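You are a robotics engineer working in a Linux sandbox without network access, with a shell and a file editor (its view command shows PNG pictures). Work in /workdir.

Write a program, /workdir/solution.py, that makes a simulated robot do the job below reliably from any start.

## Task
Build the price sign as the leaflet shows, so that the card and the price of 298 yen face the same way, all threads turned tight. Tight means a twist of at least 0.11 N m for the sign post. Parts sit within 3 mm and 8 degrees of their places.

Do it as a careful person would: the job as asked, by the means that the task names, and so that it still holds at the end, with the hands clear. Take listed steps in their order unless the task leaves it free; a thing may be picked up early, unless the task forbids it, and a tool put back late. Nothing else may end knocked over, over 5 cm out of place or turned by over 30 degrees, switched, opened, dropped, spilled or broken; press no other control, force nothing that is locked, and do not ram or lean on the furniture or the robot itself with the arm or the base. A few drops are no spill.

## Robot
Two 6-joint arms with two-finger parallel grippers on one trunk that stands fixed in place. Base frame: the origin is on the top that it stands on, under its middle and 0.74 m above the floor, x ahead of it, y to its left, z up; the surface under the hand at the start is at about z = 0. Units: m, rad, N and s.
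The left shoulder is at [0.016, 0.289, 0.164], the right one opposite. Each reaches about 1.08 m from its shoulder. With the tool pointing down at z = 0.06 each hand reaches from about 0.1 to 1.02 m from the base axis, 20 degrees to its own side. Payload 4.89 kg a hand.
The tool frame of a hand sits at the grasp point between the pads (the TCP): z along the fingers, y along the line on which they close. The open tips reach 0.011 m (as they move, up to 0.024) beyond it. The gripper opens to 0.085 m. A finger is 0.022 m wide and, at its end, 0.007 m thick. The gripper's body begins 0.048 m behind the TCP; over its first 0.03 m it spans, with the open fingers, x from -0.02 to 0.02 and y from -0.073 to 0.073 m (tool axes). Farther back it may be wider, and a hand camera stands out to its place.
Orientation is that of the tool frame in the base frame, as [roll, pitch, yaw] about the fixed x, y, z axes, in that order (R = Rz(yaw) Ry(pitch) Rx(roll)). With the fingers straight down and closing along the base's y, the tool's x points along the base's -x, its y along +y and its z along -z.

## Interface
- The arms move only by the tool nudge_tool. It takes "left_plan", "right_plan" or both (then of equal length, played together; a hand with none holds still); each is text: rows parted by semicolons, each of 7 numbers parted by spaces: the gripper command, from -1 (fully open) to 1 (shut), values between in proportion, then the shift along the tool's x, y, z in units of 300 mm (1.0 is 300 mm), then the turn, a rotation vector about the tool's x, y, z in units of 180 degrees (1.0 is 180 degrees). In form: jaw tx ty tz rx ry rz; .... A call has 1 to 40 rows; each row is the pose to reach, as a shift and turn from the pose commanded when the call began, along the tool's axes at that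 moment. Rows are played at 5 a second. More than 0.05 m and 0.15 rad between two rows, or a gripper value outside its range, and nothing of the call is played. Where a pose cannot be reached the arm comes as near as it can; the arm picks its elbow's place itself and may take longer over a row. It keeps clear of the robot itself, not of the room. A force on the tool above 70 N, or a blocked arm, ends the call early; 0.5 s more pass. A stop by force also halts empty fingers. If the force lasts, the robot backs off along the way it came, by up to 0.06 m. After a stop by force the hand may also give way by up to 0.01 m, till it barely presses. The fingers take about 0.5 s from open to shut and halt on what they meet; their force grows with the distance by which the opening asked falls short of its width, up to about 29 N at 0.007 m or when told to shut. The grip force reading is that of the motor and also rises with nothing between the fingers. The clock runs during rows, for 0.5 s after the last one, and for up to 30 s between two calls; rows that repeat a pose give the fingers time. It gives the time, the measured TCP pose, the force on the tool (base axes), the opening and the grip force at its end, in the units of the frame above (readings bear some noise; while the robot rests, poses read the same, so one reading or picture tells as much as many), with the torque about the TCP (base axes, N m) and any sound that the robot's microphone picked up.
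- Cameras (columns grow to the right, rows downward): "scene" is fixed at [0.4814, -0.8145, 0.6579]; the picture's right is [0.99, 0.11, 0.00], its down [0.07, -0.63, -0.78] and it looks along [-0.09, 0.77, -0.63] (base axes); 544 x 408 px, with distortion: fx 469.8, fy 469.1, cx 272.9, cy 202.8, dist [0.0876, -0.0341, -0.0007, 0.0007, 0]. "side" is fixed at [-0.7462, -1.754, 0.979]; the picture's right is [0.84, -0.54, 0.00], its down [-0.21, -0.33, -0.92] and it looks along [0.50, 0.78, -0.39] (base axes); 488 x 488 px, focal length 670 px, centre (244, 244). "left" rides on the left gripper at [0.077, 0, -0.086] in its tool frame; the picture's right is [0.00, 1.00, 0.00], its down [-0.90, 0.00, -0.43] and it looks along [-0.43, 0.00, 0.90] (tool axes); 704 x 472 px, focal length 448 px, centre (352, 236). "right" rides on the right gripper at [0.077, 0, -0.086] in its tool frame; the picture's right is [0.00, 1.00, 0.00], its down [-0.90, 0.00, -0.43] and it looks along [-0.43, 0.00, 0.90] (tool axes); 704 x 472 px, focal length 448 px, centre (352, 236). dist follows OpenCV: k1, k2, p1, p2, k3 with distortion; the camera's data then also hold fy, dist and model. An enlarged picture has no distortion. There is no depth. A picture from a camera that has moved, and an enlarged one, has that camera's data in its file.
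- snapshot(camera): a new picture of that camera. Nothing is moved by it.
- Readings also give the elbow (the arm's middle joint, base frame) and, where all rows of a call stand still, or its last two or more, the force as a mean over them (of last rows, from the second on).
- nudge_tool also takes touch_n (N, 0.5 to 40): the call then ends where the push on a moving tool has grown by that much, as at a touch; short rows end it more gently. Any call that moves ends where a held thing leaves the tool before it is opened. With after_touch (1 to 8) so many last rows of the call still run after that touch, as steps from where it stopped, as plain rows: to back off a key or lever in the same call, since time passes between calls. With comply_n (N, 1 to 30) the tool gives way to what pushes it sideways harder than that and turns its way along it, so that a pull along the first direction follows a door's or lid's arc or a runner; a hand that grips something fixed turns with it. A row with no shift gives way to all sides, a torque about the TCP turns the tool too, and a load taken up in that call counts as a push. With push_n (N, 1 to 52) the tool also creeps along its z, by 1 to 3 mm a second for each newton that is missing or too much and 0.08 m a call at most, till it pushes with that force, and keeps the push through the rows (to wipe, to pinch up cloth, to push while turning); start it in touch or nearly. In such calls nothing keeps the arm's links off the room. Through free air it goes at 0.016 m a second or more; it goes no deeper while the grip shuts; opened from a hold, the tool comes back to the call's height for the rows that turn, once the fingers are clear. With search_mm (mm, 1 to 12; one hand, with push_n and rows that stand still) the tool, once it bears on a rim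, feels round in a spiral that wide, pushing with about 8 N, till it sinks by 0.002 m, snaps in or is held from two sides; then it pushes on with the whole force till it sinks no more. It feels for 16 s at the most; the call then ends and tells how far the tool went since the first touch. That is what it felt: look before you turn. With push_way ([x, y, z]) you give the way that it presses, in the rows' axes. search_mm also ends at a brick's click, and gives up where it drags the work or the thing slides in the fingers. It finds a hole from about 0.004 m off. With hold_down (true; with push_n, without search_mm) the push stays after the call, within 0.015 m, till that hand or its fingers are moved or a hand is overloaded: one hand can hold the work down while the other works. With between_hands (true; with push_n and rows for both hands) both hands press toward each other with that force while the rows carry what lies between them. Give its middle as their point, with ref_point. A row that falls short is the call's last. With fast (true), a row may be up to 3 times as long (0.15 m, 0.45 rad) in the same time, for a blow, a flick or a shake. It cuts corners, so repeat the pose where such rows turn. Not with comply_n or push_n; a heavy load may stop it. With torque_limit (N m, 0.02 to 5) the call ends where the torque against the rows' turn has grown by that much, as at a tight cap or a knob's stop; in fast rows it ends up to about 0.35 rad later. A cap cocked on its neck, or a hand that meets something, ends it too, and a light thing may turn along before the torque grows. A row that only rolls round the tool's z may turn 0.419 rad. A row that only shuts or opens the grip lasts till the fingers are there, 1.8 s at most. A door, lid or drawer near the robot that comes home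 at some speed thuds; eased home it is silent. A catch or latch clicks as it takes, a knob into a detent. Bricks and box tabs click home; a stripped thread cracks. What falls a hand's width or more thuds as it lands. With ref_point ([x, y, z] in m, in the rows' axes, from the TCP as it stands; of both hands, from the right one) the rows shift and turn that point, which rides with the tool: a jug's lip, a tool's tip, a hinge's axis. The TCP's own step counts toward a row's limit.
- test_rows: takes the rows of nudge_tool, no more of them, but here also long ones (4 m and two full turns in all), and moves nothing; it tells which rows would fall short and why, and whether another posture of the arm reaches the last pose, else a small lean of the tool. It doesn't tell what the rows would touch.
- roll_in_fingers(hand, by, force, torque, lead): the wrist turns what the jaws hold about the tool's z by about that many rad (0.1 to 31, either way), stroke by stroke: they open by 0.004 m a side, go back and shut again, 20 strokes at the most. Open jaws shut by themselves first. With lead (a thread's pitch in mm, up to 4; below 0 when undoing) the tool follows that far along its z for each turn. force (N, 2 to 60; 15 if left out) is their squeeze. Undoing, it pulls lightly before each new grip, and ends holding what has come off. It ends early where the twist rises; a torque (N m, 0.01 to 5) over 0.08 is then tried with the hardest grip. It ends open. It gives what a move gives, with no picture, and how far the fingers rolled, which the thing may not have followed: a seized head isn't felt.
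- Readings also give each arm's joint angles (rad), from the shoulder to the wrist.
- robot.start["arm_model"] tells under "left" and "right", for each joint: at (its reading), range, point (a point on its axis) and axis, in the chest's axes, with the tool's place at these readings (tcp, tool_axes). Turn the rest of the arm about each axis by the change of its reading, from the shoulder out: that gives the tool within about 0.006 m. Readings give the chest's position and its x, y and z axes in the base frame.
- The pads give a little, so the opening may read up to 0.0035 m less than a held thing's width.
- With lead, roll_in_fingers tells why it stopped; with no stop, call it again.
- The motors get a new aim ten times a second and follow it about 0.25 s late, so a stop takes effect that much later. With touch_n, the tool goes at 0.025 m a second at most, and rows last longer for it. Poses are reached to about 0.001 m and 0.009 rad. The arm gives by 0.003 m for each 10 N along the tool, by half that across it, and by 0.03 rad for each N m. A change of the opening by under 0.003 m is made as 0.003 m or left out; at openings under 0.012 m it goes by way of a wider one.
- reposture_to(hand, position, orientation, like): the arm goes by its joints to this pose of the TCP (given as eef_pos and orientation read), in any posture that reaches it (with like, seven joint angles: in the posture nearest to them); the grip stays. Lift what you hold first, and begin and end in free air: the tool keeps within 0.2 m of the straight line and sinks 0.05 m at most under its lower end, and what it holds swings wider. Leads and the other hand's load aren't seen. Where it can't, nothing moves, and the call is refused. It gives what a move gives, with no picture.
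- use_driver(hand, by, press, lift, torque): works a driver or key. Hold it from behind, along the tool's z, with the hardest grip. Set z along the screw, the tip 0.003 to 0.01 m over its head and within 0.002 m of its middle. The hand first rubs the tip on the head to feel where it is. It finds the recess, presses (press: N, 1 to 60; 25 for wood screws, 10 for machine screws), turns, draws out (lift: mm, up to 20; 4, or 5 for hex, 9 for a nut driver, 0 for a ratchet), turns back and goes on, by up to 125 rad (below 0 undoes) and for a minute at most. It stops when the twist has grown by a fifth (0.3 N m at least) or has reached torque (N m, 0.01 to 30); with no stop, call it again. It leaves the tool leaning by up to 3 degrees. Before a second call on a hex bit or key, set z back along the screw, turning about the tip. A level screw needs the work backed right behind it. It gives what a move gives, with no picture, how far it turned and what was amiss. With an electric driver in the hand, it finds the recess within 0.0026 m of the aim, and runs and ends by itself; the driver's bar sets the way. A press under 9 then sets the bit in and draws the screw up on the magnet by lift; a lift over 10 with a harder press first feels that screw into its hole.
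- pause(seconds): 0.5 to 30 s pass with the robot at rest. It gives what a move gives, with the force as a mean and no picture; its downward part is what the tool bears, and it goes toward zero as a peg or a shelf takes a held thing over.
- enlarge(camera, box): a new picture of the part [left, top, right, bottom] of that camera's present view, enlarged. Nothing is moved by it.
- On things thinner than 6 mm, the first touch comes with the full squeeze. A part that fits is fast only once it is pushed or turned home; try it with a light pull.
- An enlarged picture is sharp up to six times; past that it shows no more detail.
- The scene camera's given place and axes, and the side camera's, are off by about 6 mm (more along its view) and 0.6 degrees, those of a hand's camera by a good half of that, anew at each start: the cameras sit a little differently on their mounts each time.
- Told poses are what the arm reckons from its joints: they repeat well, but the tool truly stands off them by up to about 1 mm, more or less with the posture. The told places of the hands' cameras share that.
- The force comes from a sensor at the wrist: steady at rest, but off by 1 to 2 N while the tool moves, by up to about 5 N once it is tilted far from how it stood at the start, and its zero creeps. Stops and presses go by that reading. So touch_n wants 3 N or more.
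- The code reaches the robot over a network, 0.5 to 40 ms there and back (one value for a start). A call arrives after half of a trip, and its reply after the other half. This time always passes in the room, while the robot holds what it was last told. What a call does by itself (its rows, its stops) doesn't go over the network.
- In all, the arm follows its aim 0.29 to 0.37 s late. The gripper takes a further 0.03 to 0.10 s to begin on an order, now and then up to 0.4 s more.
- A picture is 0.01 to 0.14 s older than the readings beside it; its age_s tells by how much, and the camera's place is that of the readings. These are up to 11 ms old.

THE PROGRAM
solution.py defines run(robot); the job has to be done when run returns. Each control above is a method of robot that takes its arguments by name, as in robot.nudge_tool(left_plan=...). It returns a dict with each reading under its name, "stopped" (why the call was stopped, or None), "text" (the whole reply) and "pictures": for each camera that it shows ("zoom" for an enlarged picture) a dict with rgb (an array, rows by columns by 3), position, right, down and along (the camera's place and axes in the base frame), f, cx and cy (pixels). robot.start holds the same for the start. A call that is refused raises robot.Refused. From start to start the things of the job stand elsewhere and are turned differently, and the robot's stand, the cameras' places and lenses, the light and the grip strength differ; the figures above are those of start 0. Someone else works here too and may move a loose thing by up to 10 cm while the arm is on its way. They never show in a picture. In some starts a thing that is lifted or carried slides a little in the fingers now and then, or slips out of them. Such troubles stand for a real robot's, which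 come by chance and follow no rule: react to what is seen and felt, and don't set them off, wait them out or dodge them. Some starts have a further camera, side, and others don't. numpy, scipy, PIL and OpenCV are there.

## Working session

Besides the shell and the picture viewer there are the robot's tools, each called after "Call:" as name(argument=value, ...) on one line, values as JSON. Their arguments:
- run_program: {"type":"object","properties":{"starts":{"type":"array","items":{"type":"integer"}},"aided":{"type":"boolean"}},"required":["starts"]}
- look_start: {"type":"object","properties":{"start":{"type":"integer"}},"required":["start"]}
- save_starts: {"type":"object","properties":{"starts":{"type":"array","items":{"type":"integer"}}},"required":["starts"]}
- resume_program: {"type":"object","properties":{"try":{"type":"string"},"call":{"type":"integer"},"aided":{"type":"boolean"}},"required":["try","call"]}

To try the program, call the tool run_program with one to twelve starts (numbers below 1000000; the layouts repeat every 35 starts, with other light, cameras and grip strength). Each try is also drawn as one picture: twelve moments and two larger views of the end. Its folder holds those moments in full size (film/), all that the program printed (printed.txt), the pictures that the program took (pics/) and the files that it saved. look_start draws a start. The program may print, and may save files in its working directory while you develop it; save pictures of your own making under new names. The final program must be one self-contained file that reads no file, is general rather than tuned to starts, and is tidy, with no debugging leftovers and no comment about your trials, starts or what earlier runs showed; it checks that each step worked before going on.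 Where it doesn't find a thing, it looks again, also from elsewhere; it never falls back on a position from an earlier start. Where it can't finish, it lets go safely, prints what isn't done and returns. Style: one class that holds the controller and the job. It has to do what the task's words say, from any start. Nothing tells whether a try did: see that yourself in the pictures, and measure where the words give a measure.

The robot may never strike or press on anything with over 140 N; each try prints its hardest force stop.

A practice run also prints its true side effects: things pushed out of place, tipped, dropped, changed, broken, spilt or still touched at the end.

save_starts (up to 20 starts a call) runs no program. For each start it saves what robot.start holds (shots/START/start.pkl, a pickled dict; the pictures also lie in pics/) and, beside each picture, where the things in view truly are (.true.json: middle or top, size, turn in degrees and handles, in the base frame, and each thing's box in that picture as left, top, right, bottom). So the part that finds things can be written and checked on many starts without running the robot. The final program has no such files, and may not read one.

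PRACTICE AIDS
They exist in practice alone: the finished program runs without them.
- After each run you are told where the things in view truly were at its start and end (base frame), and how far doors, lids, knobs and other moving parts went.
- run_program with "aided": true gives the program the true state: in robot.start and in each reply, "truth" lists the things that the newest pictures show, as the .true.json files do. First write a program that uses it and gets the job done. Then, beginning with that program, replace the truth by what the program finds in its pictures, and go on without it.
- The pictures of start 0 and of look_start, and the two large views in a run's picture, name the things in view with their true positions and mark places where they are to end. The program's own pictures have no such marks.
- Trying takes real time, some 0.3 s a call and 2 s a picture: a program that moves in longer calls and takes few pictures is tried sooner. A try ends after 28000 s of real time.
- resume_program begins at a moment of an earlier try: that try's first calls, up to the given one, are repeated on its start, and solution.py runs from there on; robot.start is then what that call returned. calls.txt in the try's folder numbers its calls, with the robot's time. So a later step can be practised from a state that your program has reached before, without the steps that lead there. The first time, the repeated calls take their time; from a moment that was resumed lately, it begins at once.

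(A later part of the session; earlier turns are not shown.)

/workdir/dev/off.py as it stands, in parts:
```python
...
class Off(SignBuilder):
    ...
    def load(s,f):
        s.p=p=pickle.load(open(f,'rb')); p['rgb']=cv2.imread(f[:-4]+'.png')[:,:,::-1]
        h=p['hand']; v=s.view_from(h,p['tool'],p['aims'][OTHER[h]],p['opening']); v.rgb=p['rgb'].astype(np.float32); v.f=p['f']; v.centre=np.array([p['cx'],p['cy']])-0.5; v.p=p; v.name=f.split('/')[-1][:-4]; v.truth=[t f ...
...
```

View /workdir/runs/061_start354/film.png

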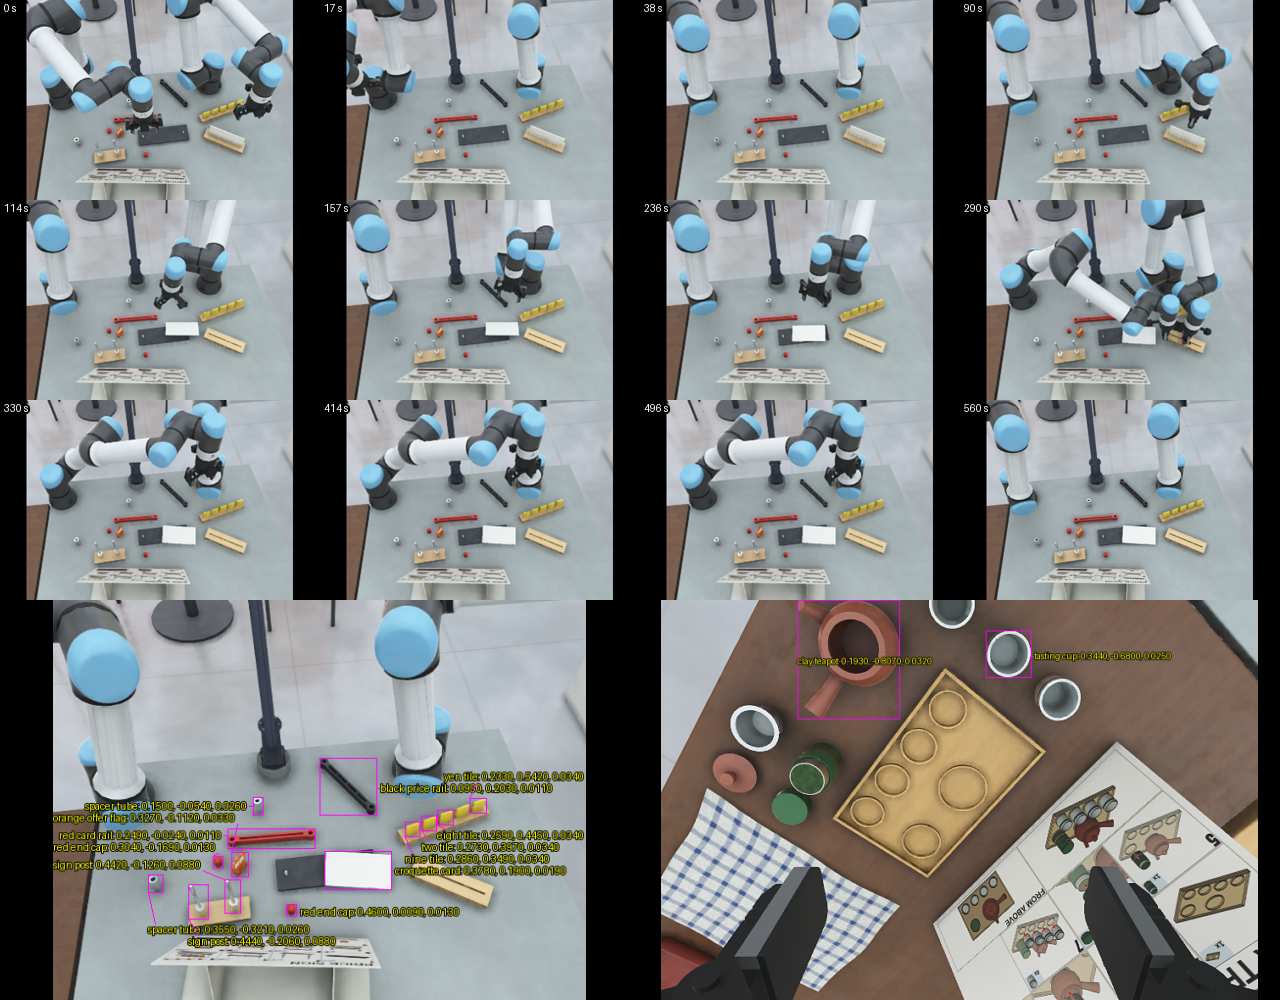

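```bash
cd /workdir/dev; cat p3_plan.py | sed -n 1,175p; grep -n "def go_and_look" -A32 p4_*.py | cut -d- -f3- ; grep -n "def vantages" -A32 p*.py | cut -d- -f3-; grep "FOLLOW" ../runs/061_start354/log.txt | head -1 | cut -c1-1600
```

```text
    # ------------------------------------------------------------------ keeping clear

    @staticmethod
    @cache
    def corners(kind, spacing=0.03):
        """Points all over the boxes that hold a part."""
        points = []
        for *middle, a, b, c, _ in SHAPES[kind]:
            spans = [np.linspace(-half, half, 2 + int(2 * half / spacing)) for half in (a, b, c)]
            points += [np.add(middle, point) for point in product(*spans)]
        return np.array(points)

    @staticmethod
    def distance_to(thing, points):
        """How far each point lies outside the thing."""
        solids = SHAPES[thing.kind]
        local = np.abs(((points - thing.pose[:3, 3]) @ thing.pose[:3, :3])[:, None] - solids[:, :3])
        out = local - solids[:, 3:6]
        to_drum = np.hypot(local[..., 0], local[..., 1]) - solids[:, 3]
        out[..., :2] = np.where(solids[:, 6:] > 0, np.stack([to_drum, np.full_like(to_drum, -1)], -1), out[..., :2])
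        return (np.linalg.norm(np.maximum(out, 0), axis=2) + np.minimum(out.max(2), 0)).min(1)

    def room_gap(self, spheres, but=None):
        """The least distance from the spheres to the things on the table."""
        gap = 1.0
        for thing in self.things:
            reach = np.linalg.norm(spheres[:, :3] - thing.pose[:3, 3], axis=1).min()
            if thing is not but and reach < (0.45 if thing.kind == "leaflet" else 0.25):
                spare = 0.012 if thing.kind == "leaflet" else 0.0
                gap = min(gap, (self.distance_to(thing, spheres[:, :3]) - spheres[:, 3]).min() - spare)
        return gap

    def gap_around(self, part, pose, spacing=0.03):
        """The least distance from a part at this pose to the other things."""
        return self.room_gap(np.pad(moved(pose, self.corners(part.kind, spacing)), ((0, 0), (0, 1))), part)

    def work_gap(self, hand, tool, opening, other_tool, but):
        """The room to spare for a hand at work on a part; below 0, the pose will not do."""
        body = self.body_gap(hand, tool, opening, other_tool)
        if body < -0.03:
            return body
        spheres = np.vstack([self.hand_shape(tool, opening), self.arm_shape(hand, tool).bulk])
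        height = spheres[:, 2] - spheres[:, 3]
        return min(body, self.room_gap(spheres, but) - 0.003, height.min() + 0.02, height[FINGER_BEADS:].min() - 0.008)

    def travel_gaps(self, hand, tool):
        """The room around the arm and its load: to the robot, to the things, and to the table."""
        part = self.held[hand]
        opening = part.pinch.width if part else max(self.opening(hand), (1 - self.jaw[hand]) / 2 * FULL_OPENING)
        body = self.body_gap(hand, tool, opening)
        if body <= -1:
            return np.full(3, -1.0)
        arm = self.arm_shape(hand, tool)
        spheres = np.vstack([self.hand_shape(tool, opening), arm.bulk])
        if part:
            load = np.pad(moved(tool @ part.grip, self.corners(part.kind)), ((0, 0), (0, 1)))
            other = self.arm_shape(OTHER[hand], self.aim[OTHER[hand]])
            body = min(body, self.gap_between(load, np.vstack([TRUNK, arm.near, other.near])) - 0.015)
            spheres = np.vstack([spheres, load])
        return np.array([body, self.room_gap(spheres, part), (spheres[:, 2] - spheres[:, 3]).min()])

    def way_up(self, hand, pose, height, slack):
        """Key poses from this one to the height, first back or aside if the arm's own base or its reach calls for it."""
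        floor = np.minimum(self.travel_gaps(hand, pose), (0, 0.015, 0)) - (slack, 0.003, 0.003)
        outward = unit((pose[:3, 3] - ARM_BASE * MIRROR[hand]) * [1, 1, 0])
        steps = [moved(turn(z=angle), outward * far) for far in (0.06, 0.14) for angle in (0, 0.7, -0.7, 1.4, -1.4, np.pi)]
        steps = [np.zeros(3), -0.06 * pose[:3, 2], *steps, *(step + 0.05 * UP for step in steps)]
        if (part := self.held[hand]) and self.gap_around(part, pose @ part.grip, 0.01) < 0.007:
            # A load that all but touches something moves off it first, so as not to drag it along.
            steps.sort(key=lambda step: -min(self.gap_around(part, shift(*0.02 * unit(step)) @ pose @ part.grip, 0.01), 0.012))
        for step in steps:
            aside = shift(*step) @ pose
            keys = [pose, aside, self.at_height(aside, max(height, aside[2, 3]))]
            if self.travel_gaps(hand, keys[2])[0] > -0.035 and all(
                    (self.travel_gaps(hand, between) >= floor).all() for between in self.through(keys, 0.02)):
                return keys
        return None

    def through(self, keys, step):
        legs = [self.line(a, b, step) for a, b in zip(keys, keys[1:]) if not np.allclose(a, b, atol=1e-4)]
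        return [pose for leg in legs for pose in leg]

    def route(self, hand, start, goal, slack):
        """Poses that rise, cross over clear of the robot and the things, and sink to the goal."""
        base, step = ARM_BASE * MIRROR[hand], 0.035 if self.held[hand] else 0.045
        spin = wrapped(heading(goal @ turn(z=np.pi / 2)) - heading(start @ turn(z=np.pi / 2)))
        for height in LEVELS:
            up, down = self.way_up(hand, start, height, slack), self.way_up(hand, goal, height, slack)
            if up is None or down is None:
                continue
            ends = np.minimum(self.travel_gaps(hand, up[-1]), self.travel_gaps(hand, down[-1]))
            floor = (max(min(ends[0], 0), -0.02) - slack, 0.05 - 2 * slack if self.held[hand] else 0.025, 0.11)
            for pivot, extra in product((None, base, base - [0.15, 0, 0]), (0, -np.sign(spin) * 2 * np.pi)):
                across = self.line(up[-1], down[-1], step, spin + extra, pivot)
                if all((self.travel_gaps(hand, pose) >= floor).all() for pose in across):
                    return self.through(up, step) + across + self.through(down[::-1], step)
        return None

    def way_to(self, hand, goal):
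        """Poses of a clear route, by way of a pose ahead of the arm if there is no direct one; None if there is none."""
        ahead = [self.park_pose(hand, bearing) for bearing in (0.9, 0.3, -0.4)]
        detours = [[]] + [[pose] for pose in ahead if self.travel_gaps(hand, pose)[0] > 0]
        for slack in (0.003, 0.015):
            if all(any(self.way_up(hand, end, height, slack) for height in LEVELS) for end in (self.aim[hand], goal)):
                for stops in detours:
                    keys = [self.aim[hand], *stops, goal]
                    legs = [self.route(hand, a, b, slack) for a, b in zip(keys, keys[1:])]
                    if None not in legs:
                        return sum(legs, [])
        return None

    def way_within_reach(self, hand, goal):
        """The same for a goal that may lie where the arm does not get."""
        return self.way_to(hand, goal) if self.travel_gaps(hand, goal)[0] > -0.008 else None

    def travel(self, hand, goal):
        poses = self.way_to(hand, goal)
        if poses is None:
            raise Trouble(f"the {hand} arm finds no way there")
        self.follow(hand, poses)

    @contextmanager
    def supposing(self, *parts):
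        """Lets a plan change what is known of the hands and these parts, and takes it all back."""
        aim, held, states = dict(self.aim), dict(self.held), [dict(vars(part)) for part in parts]
        try:
            yield
        finally:
            self.aim, self.held = aim, held
            for part, state in zip(parts, states):
                vars(part).update(state)

    def suppose_parked(self, hand, bearing):
        """Goes on planning as if way had been made for the hand."""
        if self.body_gap(OTHER[hand], self.park_pose(OTHER[hand], bearing), FULL_OPENING) < 0.01:
            self.aim[hand] = self.park_pose(hand, 0.3)
        self.aim[OTHER[hand]] = self.park_pose(OTHER[hand], bearing)

    @staticmethod
    def park_pose(hand, bearing):
        place = (ARM_BASE * [1, 1, 0] + 0.42 * np.array([np.cos(bearing), np.sin(bearing), 1])) * MIRROR[hand]
        return flat(*place, bearing * MIRROR[hand][1]) @ DOWN

    def best_park(self, hand, poses):
        """The nearest bearing at which the other arm leaves this one room at these poses."""
        gaps = [min(self.body_gap(hand, pose, 0, self.park_pose(OTHER[hand], bearing)) for pose in poses) for bearing in PARKS]
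        return next(bearing for bearing, gap in zip(PARKS, gaps) if gap > min(0.04, max(gaps) - 0.002))

    def park(self, hand, bearing=PARKS[0]):
        if not np.allclose(self.aim[hand], self.park_pose(hand, bearing), atol=0.02):
            self.travel(hand, self.park_pose(hand, bearing))

    def make_way(self, hand, bearing):
        """Parks the other arm so that this one has room; this one draws back first if it is in the way of that."""
        if self.body_gap(OTHER[hand], self.park_pose(OTHER[hand], bearing), FULL_OPENING) < 0.01:
            self.travel(hand, self.park_pose(hand, 0.3))
        self.park(OTHER[hand], bearing)
        self.busy = hand

    # ------------------------------------------------------------------ choosing grips

    @staticmethod
    def stand_off(grasp):
        """The pose from which a part is looked at and approached."""
        return shift(z=0.03) @ grasp @ shift(z=-0.085)

    def grasp_gap(self, way, part, other_tool):
        gap = 1.0
        for pose in (way.tool, shift(z=0.03) @ way.tool, self.stand_off(way.tool)):
            gap = min(gap, self.work_gap(way.hand, pose, way.pinch.opening, other_tool, part))
            if gap < -0.03 or gap < 0 and self.room_gap(self.hand_shape(pose, way.pinch.opening), part) < 0:
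                return -1.0
        return gap

    def placing(self, hand, part, hold, goal, turns, other_tool=None):
p4_find.py:86:    def go_and_look(self, points, facing=UP, before=(), but=None):
        """Brings the better placed of the empty hands to where it sees the points, and tells which."""
        options = []
        for hand, bearing in product([hand for hand in HANDS if not self.held[hand]], PARKS[:2]):
            with self.supposing():
                self.suppose_parked(hand, bearing)
                options += [(option.rating + 0.1 * (hand == self.busy) + 0.1 * bearing, hand, bearing, option.tool)
                            for option in self.vantages(hand, points, facing, before, but)[:4]]
        for _, hand, bearing, tool in sorted(options, key=lambda option: -option[0]):
            self.set_opening(hand, FULL_OPENING)
            with self.supposing():
                self.suppose_parked(hand, bearing)
                if not self.way_to(hand, tool):
                    continue
            self.make_way(hand, bearing)
            self.travel(hand, tool)
            return hand
        raise Trouble("no hand gets a view of the place")

    def more_views(self, views, near):
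        """Adds views of the table, one at a time: of the places least seen so far, from that point outward."""
        spots = np.array([(x, y, 0.015) for x in np.arange(-0.13, 0.6, 0.03) for y in np.arange(-0.62, 0.6, 0.03)])
        bases = np.array([ARM_BASE, ARM_BASE * MIRROR["left"], (0, 0, 0)])
        free = np.linalg.norm((spots[:, None] - bases)[..., :2], axis=2).min(1) > 0.095
        spots = spots[np.all([free] + [self.distance_to(thing, spots) > 0.01 for thing in self.things], 0)]
        cost = np.linalg.norm((spots - near)[:, :2], axis=1)
        for _ in range(10):
            seen = sum(self.in_sight(view, spots, self.things) * 1.0 for view in views)
            spot = spots[np.argmin(cost + 0.35 * seen)]
            patch = np.linalg.norm(spots - spot, axis=1) < 0.07
            cost[patch] += 0.2
            views.append(self.picture(self.go_and_look(spots[patch], UP, views)))
            yield
p4_find.py:68:    def vantages(self, hand, points, facing, before=(), but=None):
        """Rated poses of the tool from which the hand sees the points, unlike the views before; the best first."""
        options, middle = [], points.mean(0)
        for lean, azimuth, distance in product((0.1, 0.45, 0.75, 1.0), ROUND, (0.32, 0.42, 0.52)):
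            ray = moved(turn(z=azimuth) @ turn(y=lean), UP)
            eye = middle + distance * ray
            tool = flat(*eye, azimuth + np.pi) @ turn(y=0.3 - lean) @ DOWN @ shift(*-CAMERA[:3, 3])
            if self.body_gap(hand, tool, FULL_OPENING) < 0.015:
                continue
            spheres = np.vstack([self.hand_shape(tool, FULL_OPENING), self.arm_shape(hand, tool).bulk])
            if (spheres[:, 2] - spheres[:, 3]).min() > self.headroom and self.room_gap(spheres) > 0.04:
                view = self.view_from(hand, tool, self.aim[OTHER[hand]], FULL_OPENING)
                seen = self.in_sight(view, points, [thing for thing in self.things if thing is not but]).mean()
                is_stale = any(np.linalg.norm(self.camera(view)[:3, 3] - eye) < 0.12 for view in before)
                rating = 3 * seen + min(ray @ facing, 0.75) - distance - 0.1 * apart(tool, self.aim[hand]) - 0.6 * is_stale
                options.append(Record(rating=rating, hand=hand, tool=tool))
        return sorted(options, key=lambda option: -option.rating)

    def go_and_look(self, points, facing=UP, before=(), but=None):
        """Brings the better placed of the empty hands to where it sees the points, and tells which."""
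        options = []
        for hand, bearing in product([hand for hand in HANDS if not self.held[hand]], PARKS[:2]):
            with self.supposing():
                self.suppose_parked(hand, bearing)
                options += [(option.rating + 0.1 * (hand == self.busy) + 0.1 * bearing, hand, bearing, option.tool)
                            for option in self.vantages(hand, points, facing, before, but)[:4]]
        for _, hand, bearing, tool in sorted(options, key=lambda option: -option[0]):
            self.set_opening(hand, FULL_OPENING)
            with self.supposing():
                self.suppose_parked(hand, bearing)
                if not self.way_to(hand, tool):
                    continue
            self.make_way(hand, bearing)
331 c87 v29   FOLLOW [436.7 376.0 283.7] z [ 0.    0.2  -0.98] at [351.6 260.6 419.8] ['seek', 'go_and_look', 'travel', 'travel'] TEXT clock: 330.7 left_eef_pos: [0.3213, 0.7482, 0.4205] left_orientation: [3.142, 0.002, -2.239] left_ft_force: [-0.5, -0.2, 0.3] left_torque: [0.03, -0.08, 0.04] left_grip_width: 0.02 left_grip_force: 0.0 left_joint angles: [-1.223, -0.204, 0.0, 1.564, 1.361, 1.571, -0.321] left_elbow: [0.0368, 0.3361, 0.5799] right_eef_pos: [0.3516, 0.2606, 0.4198] right_orientation: [-3.136, -0.021, -2.874] right_f
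```

```bash
cd /workdir/dev; grep -n "def seek_holder" -A130 p4_find.py | cut -d- -f2-
```

```text
278:    def seek_holder(self, holder, views):
        for _ in chain([None], self.more_views(views, holder.pose[:3, 3].copy())):
            if views and self.track(views, holder):
                return
        raise Trouble(f"the {holder.name} is nowhere to be seen")

    def oddness(self, thing, pose):
        """How much speaks against the thing resting at this pose: some if it would float, all if it would cut into something."""
        points = moved(pose, self.corners(thing.kind, 0.003))
        points = points[self.distance_to(Record(kind=thing.kind, pose=pose), points) < 0.0003]
        gaps = np.min([self.distance_to(other, points) for other in self.things if other is not thing], 0)
        least = min(gaps.min(), points[:, 2].min())
        return 1.0 if least < -0.003 or (gaps < -0.0015).mean() > 0.015 else 0.25 * (least > 0.003)

    def sightings(self, views, thing, places, radius):
        """Fits of a lost part: at these places, or near where it was, standing or fallen over; each with its holder."""
        for place in places:
            for rise in [0] if thing.kind in LEANING else np.arange(0, place.entry + 0.004, 0.008):
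                fit = self.locate_seated(views, thing, shift(z=rise) @ self.pose_of(place))
                fit.holder, fit.rating = place.holder, fit.share + 0.05 - rise
                yield fit
            for cocked in COCKED.get(thing.kind, ()):
                freedom = 0.004, 0.0007, 0.002, 0.03, 0.08, 0.02
                fit = self.locate(views, thing.kind, self.pose_of(place) @ cocked, freedom, 0.006, thing, shift(z=0.02))
                fit.holder, fit.rating = None, fit.share
                yield fit
        area = np.clip(thing.pose[:2, 3] + [[-radius], [radius]], *TABLE)
        rests = [np.eye(4)] * (thing.kind != "card") + [turn(z=yaw) @ rest for rest in FALLEN.get(thing.kind, ()) for yaw in (0, np.pi)]
        for rest, level in product(rests, (0, 0.011, 0.02)):
            for level_fit in self.search(views, thing.kind, shift(z=level) @ rest, area, thing, 4 if stands(rest) else 2):
                fits = [level_fit]
                if (not stands(rest) or thing.kind in RAILS) and len(views) > 1:
                    fits.append(self.locate_on_table(views, thing.kind, level_fit.pose, 0.005, 0.008, thing, 0.005))
                for fit in fits:
                    fit.holder, fit.rating = None, fit.share - 0.06 * (fit is not level_fit) + min(level_fit.score - 0.3, 0)
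                    fit.rating -= self.oddness(thing, fit.pose)
                    yield fit

    def seek(self, thing, places=()):
        """Finds a part that is not where it was thought to be, and makes sure of it from a second side."""
        views, checked = [], []
        places = [place for place in places if apart(self.pose_of(place), thing.pose) < 0.25]
        for holder in dict.fromkeys(place.holder for place in places):
            self.seek_holder(holder, views)
        explorer = self.more_views(views, thing.pose[:3, 3].copy())
        for _ in range(12):
            fits = [fit for fit in self.sightings(views, thing, places, 0.15 + 0.04 * len(views)) if fit.count > 25] if views else []
            fit = max(fits, key=lambda fit: fit.rating, default=None)
            if fit and fit.rating > 0.35:
                points = moved(fit.pose, self.corners(thing.kind))
                witnesses = sum(self.in_sight(view, points, self.standing_near(fit.pose, thing)).mean() > 0.5 for view in views)
                if fit.rating > SURE and witnesses > 1:
                    thing.holder = fit.holder
                    return self.place(thing, fit.pose)
                if sum(np.linalg.norm(points.mean(0) - spot) < 0.04 for spot in checked) < 2:
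                    checked.append(points.mean(0))
                    views.append(self.picture(self.go_and_look(points + 0.003 * UP, UP, views, thing)))
                    continue
            next(explorer, None)
        raise Trouble(f"the {thing.name} is nowhere to be seen")
```

```bash
cd /workdir; grep -A3 "FOLLOW" runs/061_start354/log.txt | head -4 | cut -c450-2500; grep -n "FOLLOW" -B3 -A6 dev/x_log.py | cut -c1-300; sed -n '/^218 /,/^494 /p' runs/061_start449/log.txt | cut -c1-200; sed -n '/^581 /,/^724 /p' runs/061_start364/log.txt | cut -c1-200 | head -20;  grep -n "tile rack" runs/061_start364/log.txt | cut -c1-160 | head -20
```

```text
_eef_pos: [0.3516, 0.2606, 0.4198] right_orientation: [-3.136, -0.021, -2.874] right_f



114-    def follow(self, h, poses):
115-        try: super().follow(h, poses)
116-        except Trouble as t:
117:            self.log('  FOLLOW', mm(poses[-1][:3, 3]), 'z', poses[-1][:3, 2].round(2), 'at', mm(self.tool(h)[:3, 3]), [f.name for f in traceback.extract_stack()[-6:-1] if f.name != 'tagged'], 'TEXT', self.reading['text'][:400].replace('\n', ' '))
118-            pickle.dump(dict(poses=poses, hand=h, reading={k: v for k, v in self.reading.items() if k not in ('pictures', 'truth')}), open('follow%03d.pk' % self.robot.n, 'wb')); raise
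119-    def only(self, step):
120-        step.holder = self.sign
121-        while not step.is_done: self.attempt(step)
122-    def put_down(self, h): self.log('  PUTDOWN'); super().put_down(h)
123-def run(robot):
218 c60 v25   slid true-est [-6.8 0.1 -0.1] tilt 77
218 c60 v25 SEEK card
218 c60 v25 SEEKHOLDER card rack
222 c62 v26   confirm card rack ok 0.82/97 w0.94 doubt [0.1 0.1] [0.4 0.1] true-est [-0.2 0.2 0.0] tilt 0
222 c62 v26   sight 1 5s [('0.51/198', [0.429, 0.287, 0.016], np.float64(0.99))]
233 c64 v27   sight 2 14s [('0.93/148', [0.327, 0.159, 0.03], np.float64(-0.23))]
255 c66 v28   sight 3 19s [('0.88/296', [0.327, 0.157, 0.028], np.float64(-0.22))]
255 c66 v28 SOUGHT card [0.414 0.167 0.008] -> [0.327 0.157 0.028] up -0.22 on None true-est [-0.7 0.2 0.3] tilt 77
277 c68 v29 read 0.99/148 0.99/148 [0.0]
285 c70 v29 TROUBLE card: the fingers met something on their way under the card
287 c71 v29 SEEK card
287 c71 v29 SEEKHOLDER foot
298 c74 v30   confirm foot ok 1.00/128 w0.97 doubt [0.1 0.1] [-0.6 0.3] true-est [-0.1 -0.3 0.5] tilt 0
298 c74 v30 SEEKHOLDER card rack
298 c74 v30   confirm card rack NO 0.00/0 w0.00 doubt [2.0 2.0] [0.0 0.0] 
305 c76 v31   confirm card rack ok 0.75/96 w0.83 doubt [0.1 0.1] [-0.8 0.1] true-est [0.6 0.1 0.0] tilt 0
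305 c76 v31   sight 2 11s [('0.57/150', [0.446, 0.255, 0.015], np.float64(1.0))]
323 c78 v32   sight 3 21s [('0.93/192', [0.328, 0.158, 0.03], np.float64(-0.24))]
349 c80 v33   sight 4 29s [('0.94/340', [0.413, 0.173, 0.007], np.float64(0.24))]
349 c80 v33 SOUGHT card [0.327 0.157 0.028] -> [0.413 0.173 0.007] up 0.24 on None true-est [0.6 -0.2 0.2] tilt 77
380 c82 v34 read 0.96/147 0.96/147 [0.0]
380 c82 v34 SCOOP [0.413 0.173 0.007] [0.03 0.97 0.24] read False
391 c84 v34 TROUBLE card: the fingers met something on their way under the card
393 c85 v34 SEEK card
393 c85 v34 SEEKHOLDER foot
404 c88 v35   confirm foot ok 0.99/128 w0.97 doubt [0.1 0.1] [-0.2 0.0] true-est [0.0 -0.4 0.5] tilt 0
404 c88 v35 SEEKHOLDER card rack
404 c88 v35   confirm card rack NO 0.00/0 w0.00 doubt [2.0 2.0] [0.0 0.0] 
411 c90 v36   confirm card rack ok 0.77/96 w0.93 doubt [0.1 0.1] [0.2 -0.2] true-est [0.4 0.3 0.0] tilt 0
411 c90 v36   sight 2 11s [('0.52/173', [0.433, 0.278, 0.014], np.float64(1.0))]
427 c92 v37   sight 3 21s [('0.92/193', [0.326, 0.158, 0.03], np.float64(-0.23))]
456 c94 v38   sight 4 28s [('0.89/341', [0.327, 0.158, 0.029], np.float64(-0.23))]
456 c94 v38 SOUGHT card [0.413 0.173 0.007] -> [0.327 0.158 0.029] up -0.23 on None true-est [-0.2 0.2 0.4] tilt 77
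487 c96 v39 read 0.97/148 0.97/148 [0.0]
487 c96 v39 SCOOP [0.327 0.158 0.029] [-0.03  0.97 -0.23] read False
494 c98 v39 TROUBLE card: the fingers met something on their way under the card
581 c142 v51 read 0.99/147 0.99/147 [0.21]
581 c142 v51 SCOOP [0.321 0.304 0.023] [-0.   -0.97 -0.24] read True
581 c142 v51 SLIDE left [-36.6 -16.1] tilt -1.00
600 c148 v52   slid true-est [0.0 8.0 1.7] tilt 105
600 c148 v52 SEEK card
600 c148 v52 SEEKHOLDER card rack
608 c150 v53   confirm card rack NO 0.00/34 w0.00 doubt [2.0 2.0] [0.0 0.0] true-est [13.8 -30.5 0.0] tilt 0
615 c152 v54   confirm card rack NO 0.00/46 w0.00 doubt [1.9 2.0] [0.1 -0.0] true-est [13.8 -30.5 0.0] tilt 0
615 c152 v54   confirm card rack NO 0.52/75 w0.06 doubt [0.2 0.1] [0.0 -0.0] true-est [-19.7 45.0 0.0] tilt 0
622 c154 v55   confirm card rack NO 0.00/55 w0.00 doubt [1.9 2.0] [0.1 -0.0] 
622 c154 v55   confirm card rack NO 0.35/148 w0.09 doubt [0.1 0.1] [0.0 0.0] 
634 c157 v56   confirm card rack NO 0.00/91 w0.00 doubt [1.9 2.0] [0.1 -0.0] true-est [13.8 -30.5 0.0] tilt 0
634 c157 v56   confirm card rack NO 0.38/168 w0.02 doubt [0.1 0.1] [-0.0 -0.0] true-est [-19.8 45.0 0.0] tilt 0
645 c159 v57   confirm card rack NO 0.00/103 w0.00 doubt [1.9 2.0] [0.1 -0.0] true-est [13.8 -30.5 0.0] tilt 0
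645 c159 v57   confirm card rack NO 0.35/191 w0.02 doubt [0.1 0.1] [-0.0 -0.0] true-est [-19.8 45.0 0.0] tilt 0
658 c162 v58   confirm card rack NO 0.00/114 w0.00 doubt [1.9 2.0] [0.1 -0.0] true-est [13.8 -30.5 0.0] tilt 0
658 c162 v58   confirm card rack NO 0.44/223 w0.02 doubt [0.1 0.1] [0.0 0.0] true-est [-20.1 44.4 0.0] tilt 0
674 c165 v59   confirm card rack NO 0.00/114 w0.00 doubt [1.9 2.0] [0.1 -0.0] 
674 c165 v59   confirm card rack NO 0.44/223 w0.02 doubt [0.1 0.1] [0.0 0.0] 
696 c168 v60   confirm card rack NO 0.00/114 w0.00 doubt [1.9 2.0] [0.1 -0.0] 
1:39 c29 v15   search tile rack 8 [('0.60/0.71', [0.271, 0.245]), ('0.29/0.40', [0.364, 0.336])]
```

View /workdir/runs/061_start449/film.png

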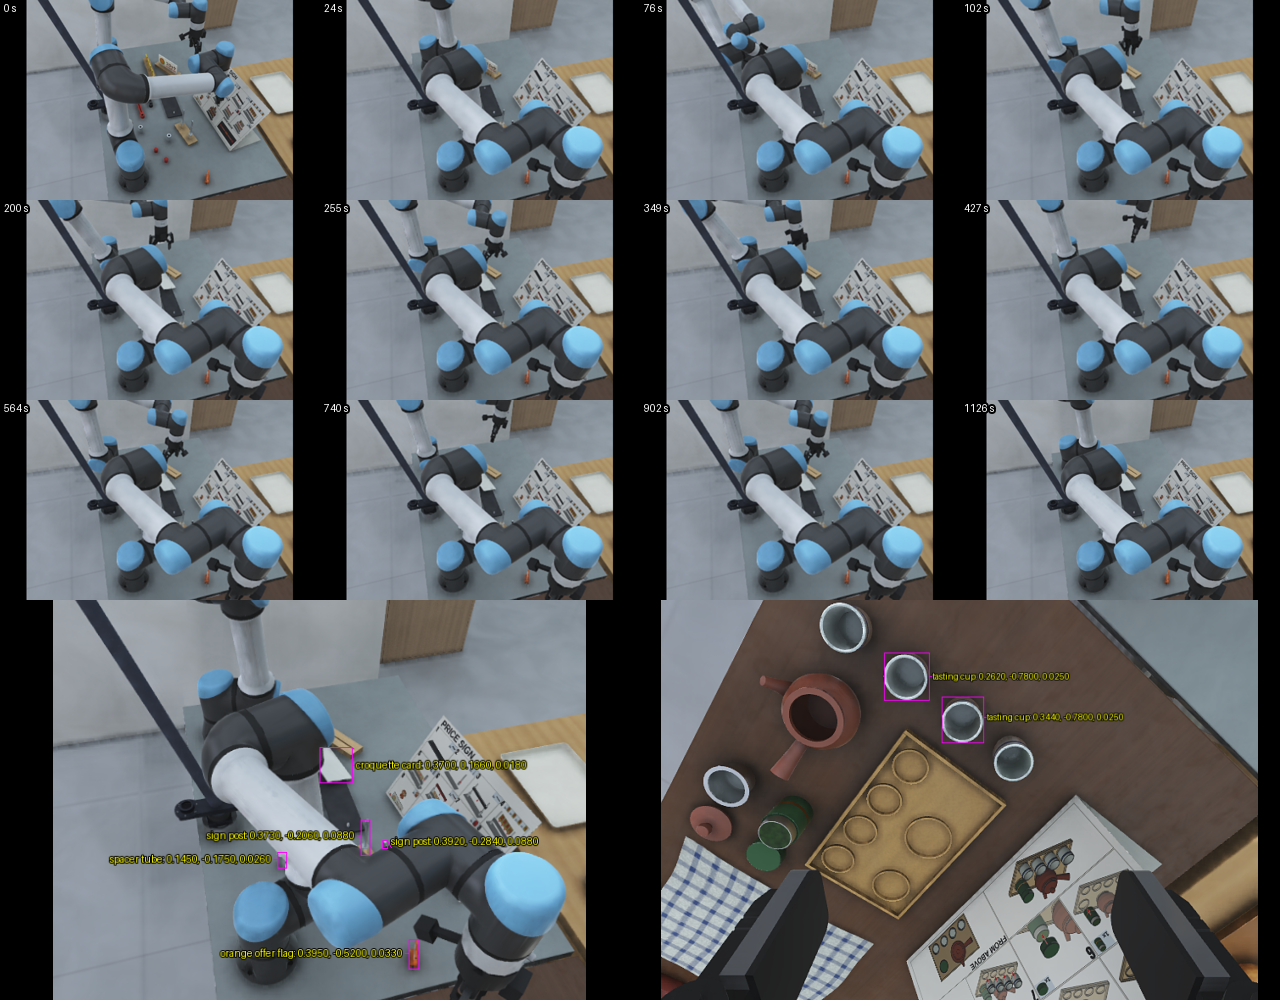

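View /workdir/runs/061_start364/film.png

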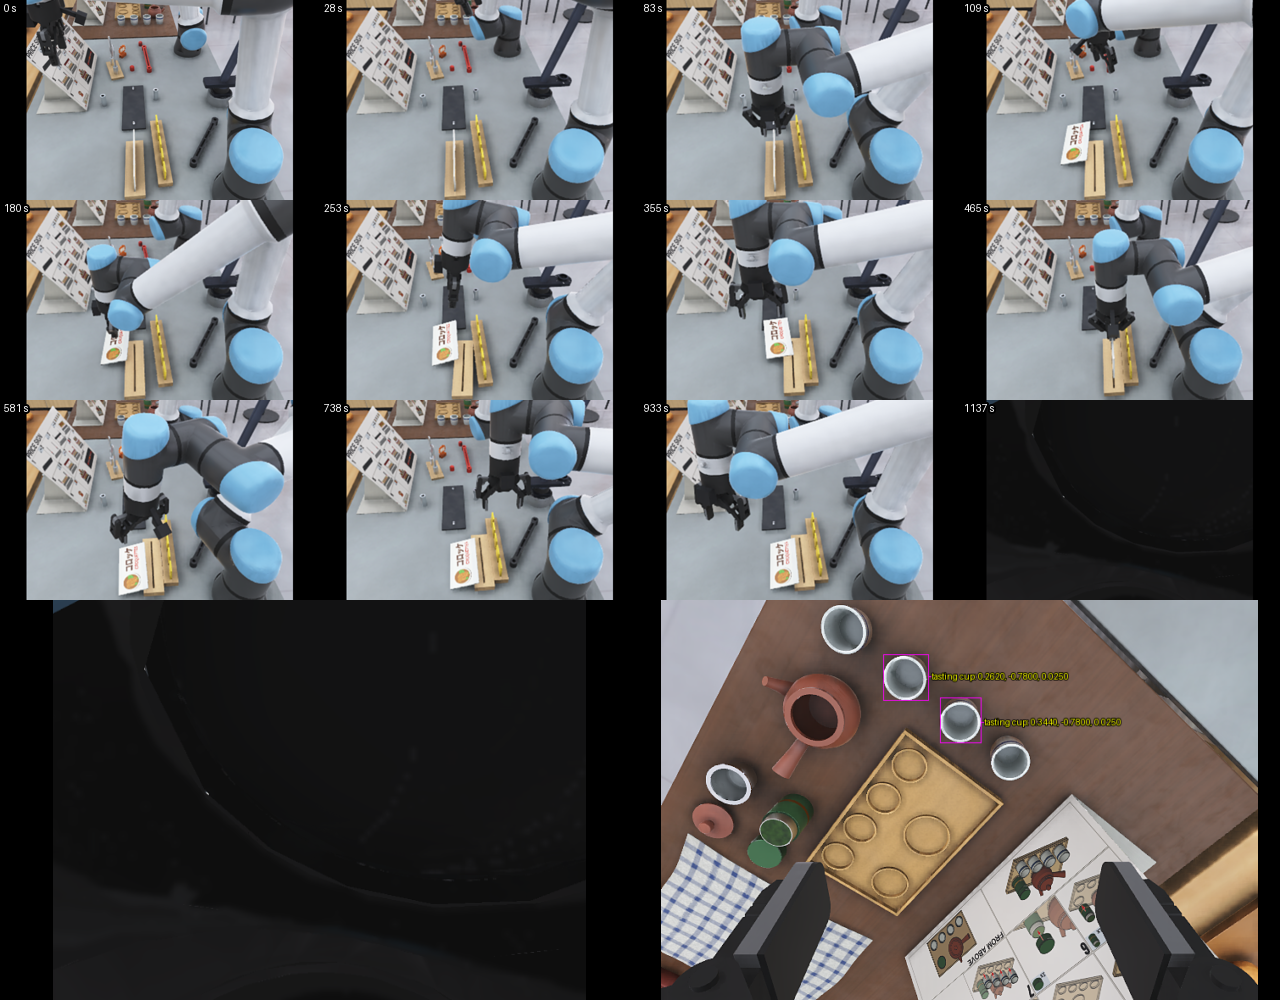

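```bash
cd /workdir/dev; cp bak/v4/p*.py .; grep -n "misses" p*.py; grep -n "def apart" -A4 p1_head.py; python3 - <<'E'
import pickle
d=pickle.load(open('../runs/061_start354/follow087.pk','rb')); print(d['reading']['text'][400:])
E
grep -n "def track" -A22 p4_*.py | cut -d- -f3-
```

```text
p2_init.py:9:        self.things, self.sign, self.misses = [], None, []
p3_plan.py:215:                misses = sum(np.allclose(tool, miss, atol=0.3) and apart(tool, miss) < 0.03 for miss in self.misses)
p3_plan.py:216:                if misses > 1 or (self.distance_to(part, palm[:, :3]) < palm[:, 3] - 0.002).any() or not is_standing and (
p3_plan.py:220:                cost = np.arccos(-tool[2, 2].clip(-1, 1)) + 12 * abs(place) + 0.5 * misses
p4_see.py:155:            def misses(values):
p4_see.py:158:            miss = misses(values)
p4_see.py:159:            slopes = np.stack([(misses(values + 0.01 * axis) - miss) / 0.01 for axis in np.eye(6)], 1)
p5_job.py:35:                self.misses.clear()
p5_job.py:38:            self.misses.append(way.tool)
p5_job.py:69:        self.misses.clear()
76:def apart(a, b):
77-    """Level distance between the origins of two poses."""
78-    return np.hypot(*(a[:2, 3] - b[:2, 3]))
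79-
80-
t_force: [0.6, -0.2, 1.1]
right_torque: [0.01, 0.08, 0.0]
right_grip_width: 0.0852
right_grip_force: 0.0
right_joint angles: [0.981, 0.744, 0.0, 0.33, 1.054, 1.562, 0.714]
right_elbow: [0.2139, -0.1769, 0.477]
right hand out of reach, approached as far as the arm can: row 1 (row 1: the arm would meet the other arm; short by 0.002 m and 0.122 rad)
right joints allow a turn about the tool's z of: [0.0, -3.665]
chest position: [-0.0001, 0.0001, 0.1639]
chest axes: [[1.0, 0.0, 0.0], [0.0, 1.0, 0.0], [0.0, 0.0, 1.0]]
p4_find.py:258:    def track(self, views, holder):
        """Tells whether the pictures show the holder where it was, or two or more of them at a new place."""
        if self.confirm(views, holder):
            return True
        if len(views) < 2:
            return False
        last = holder.pose

        def best_fit(guesses):
            fits = [self.locate_with_load(views, holder, (0.008, 0.008, 0, 0, 0, 0.08), 0.012, guess) for guess in guesses]
            return max(fits, key=lambda fit: fit.share * (fit.count > 20)).pose
        found = self.search(views, holder.kind, np.eye(4), (last[:2, 3] - 0.28, last[:2, 3] + 0.28), holder, 14)[:3]
        pose = best_fit([last] + [fit.pose @ turn(z=np.pi * (fit.pose[:3, 0] @ last[:3, 0] < 0)) for fit in found])
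        # A holder whose ends are hidden looks much the same further along.
        self.place(holder, best_fit(pose @ shift(along) for along in (0, 0.022, -0.022, 0.044, -0.044)))
        if self.confirm(views, holder):
            return True
        self.place(holder, last)
        return False

    def seek_holder(self, holder, views):
        for _ in chain([None], self.more_views(views, holder.pose[:3, 3].copy())):
            if views and self.track(views, holder):
```

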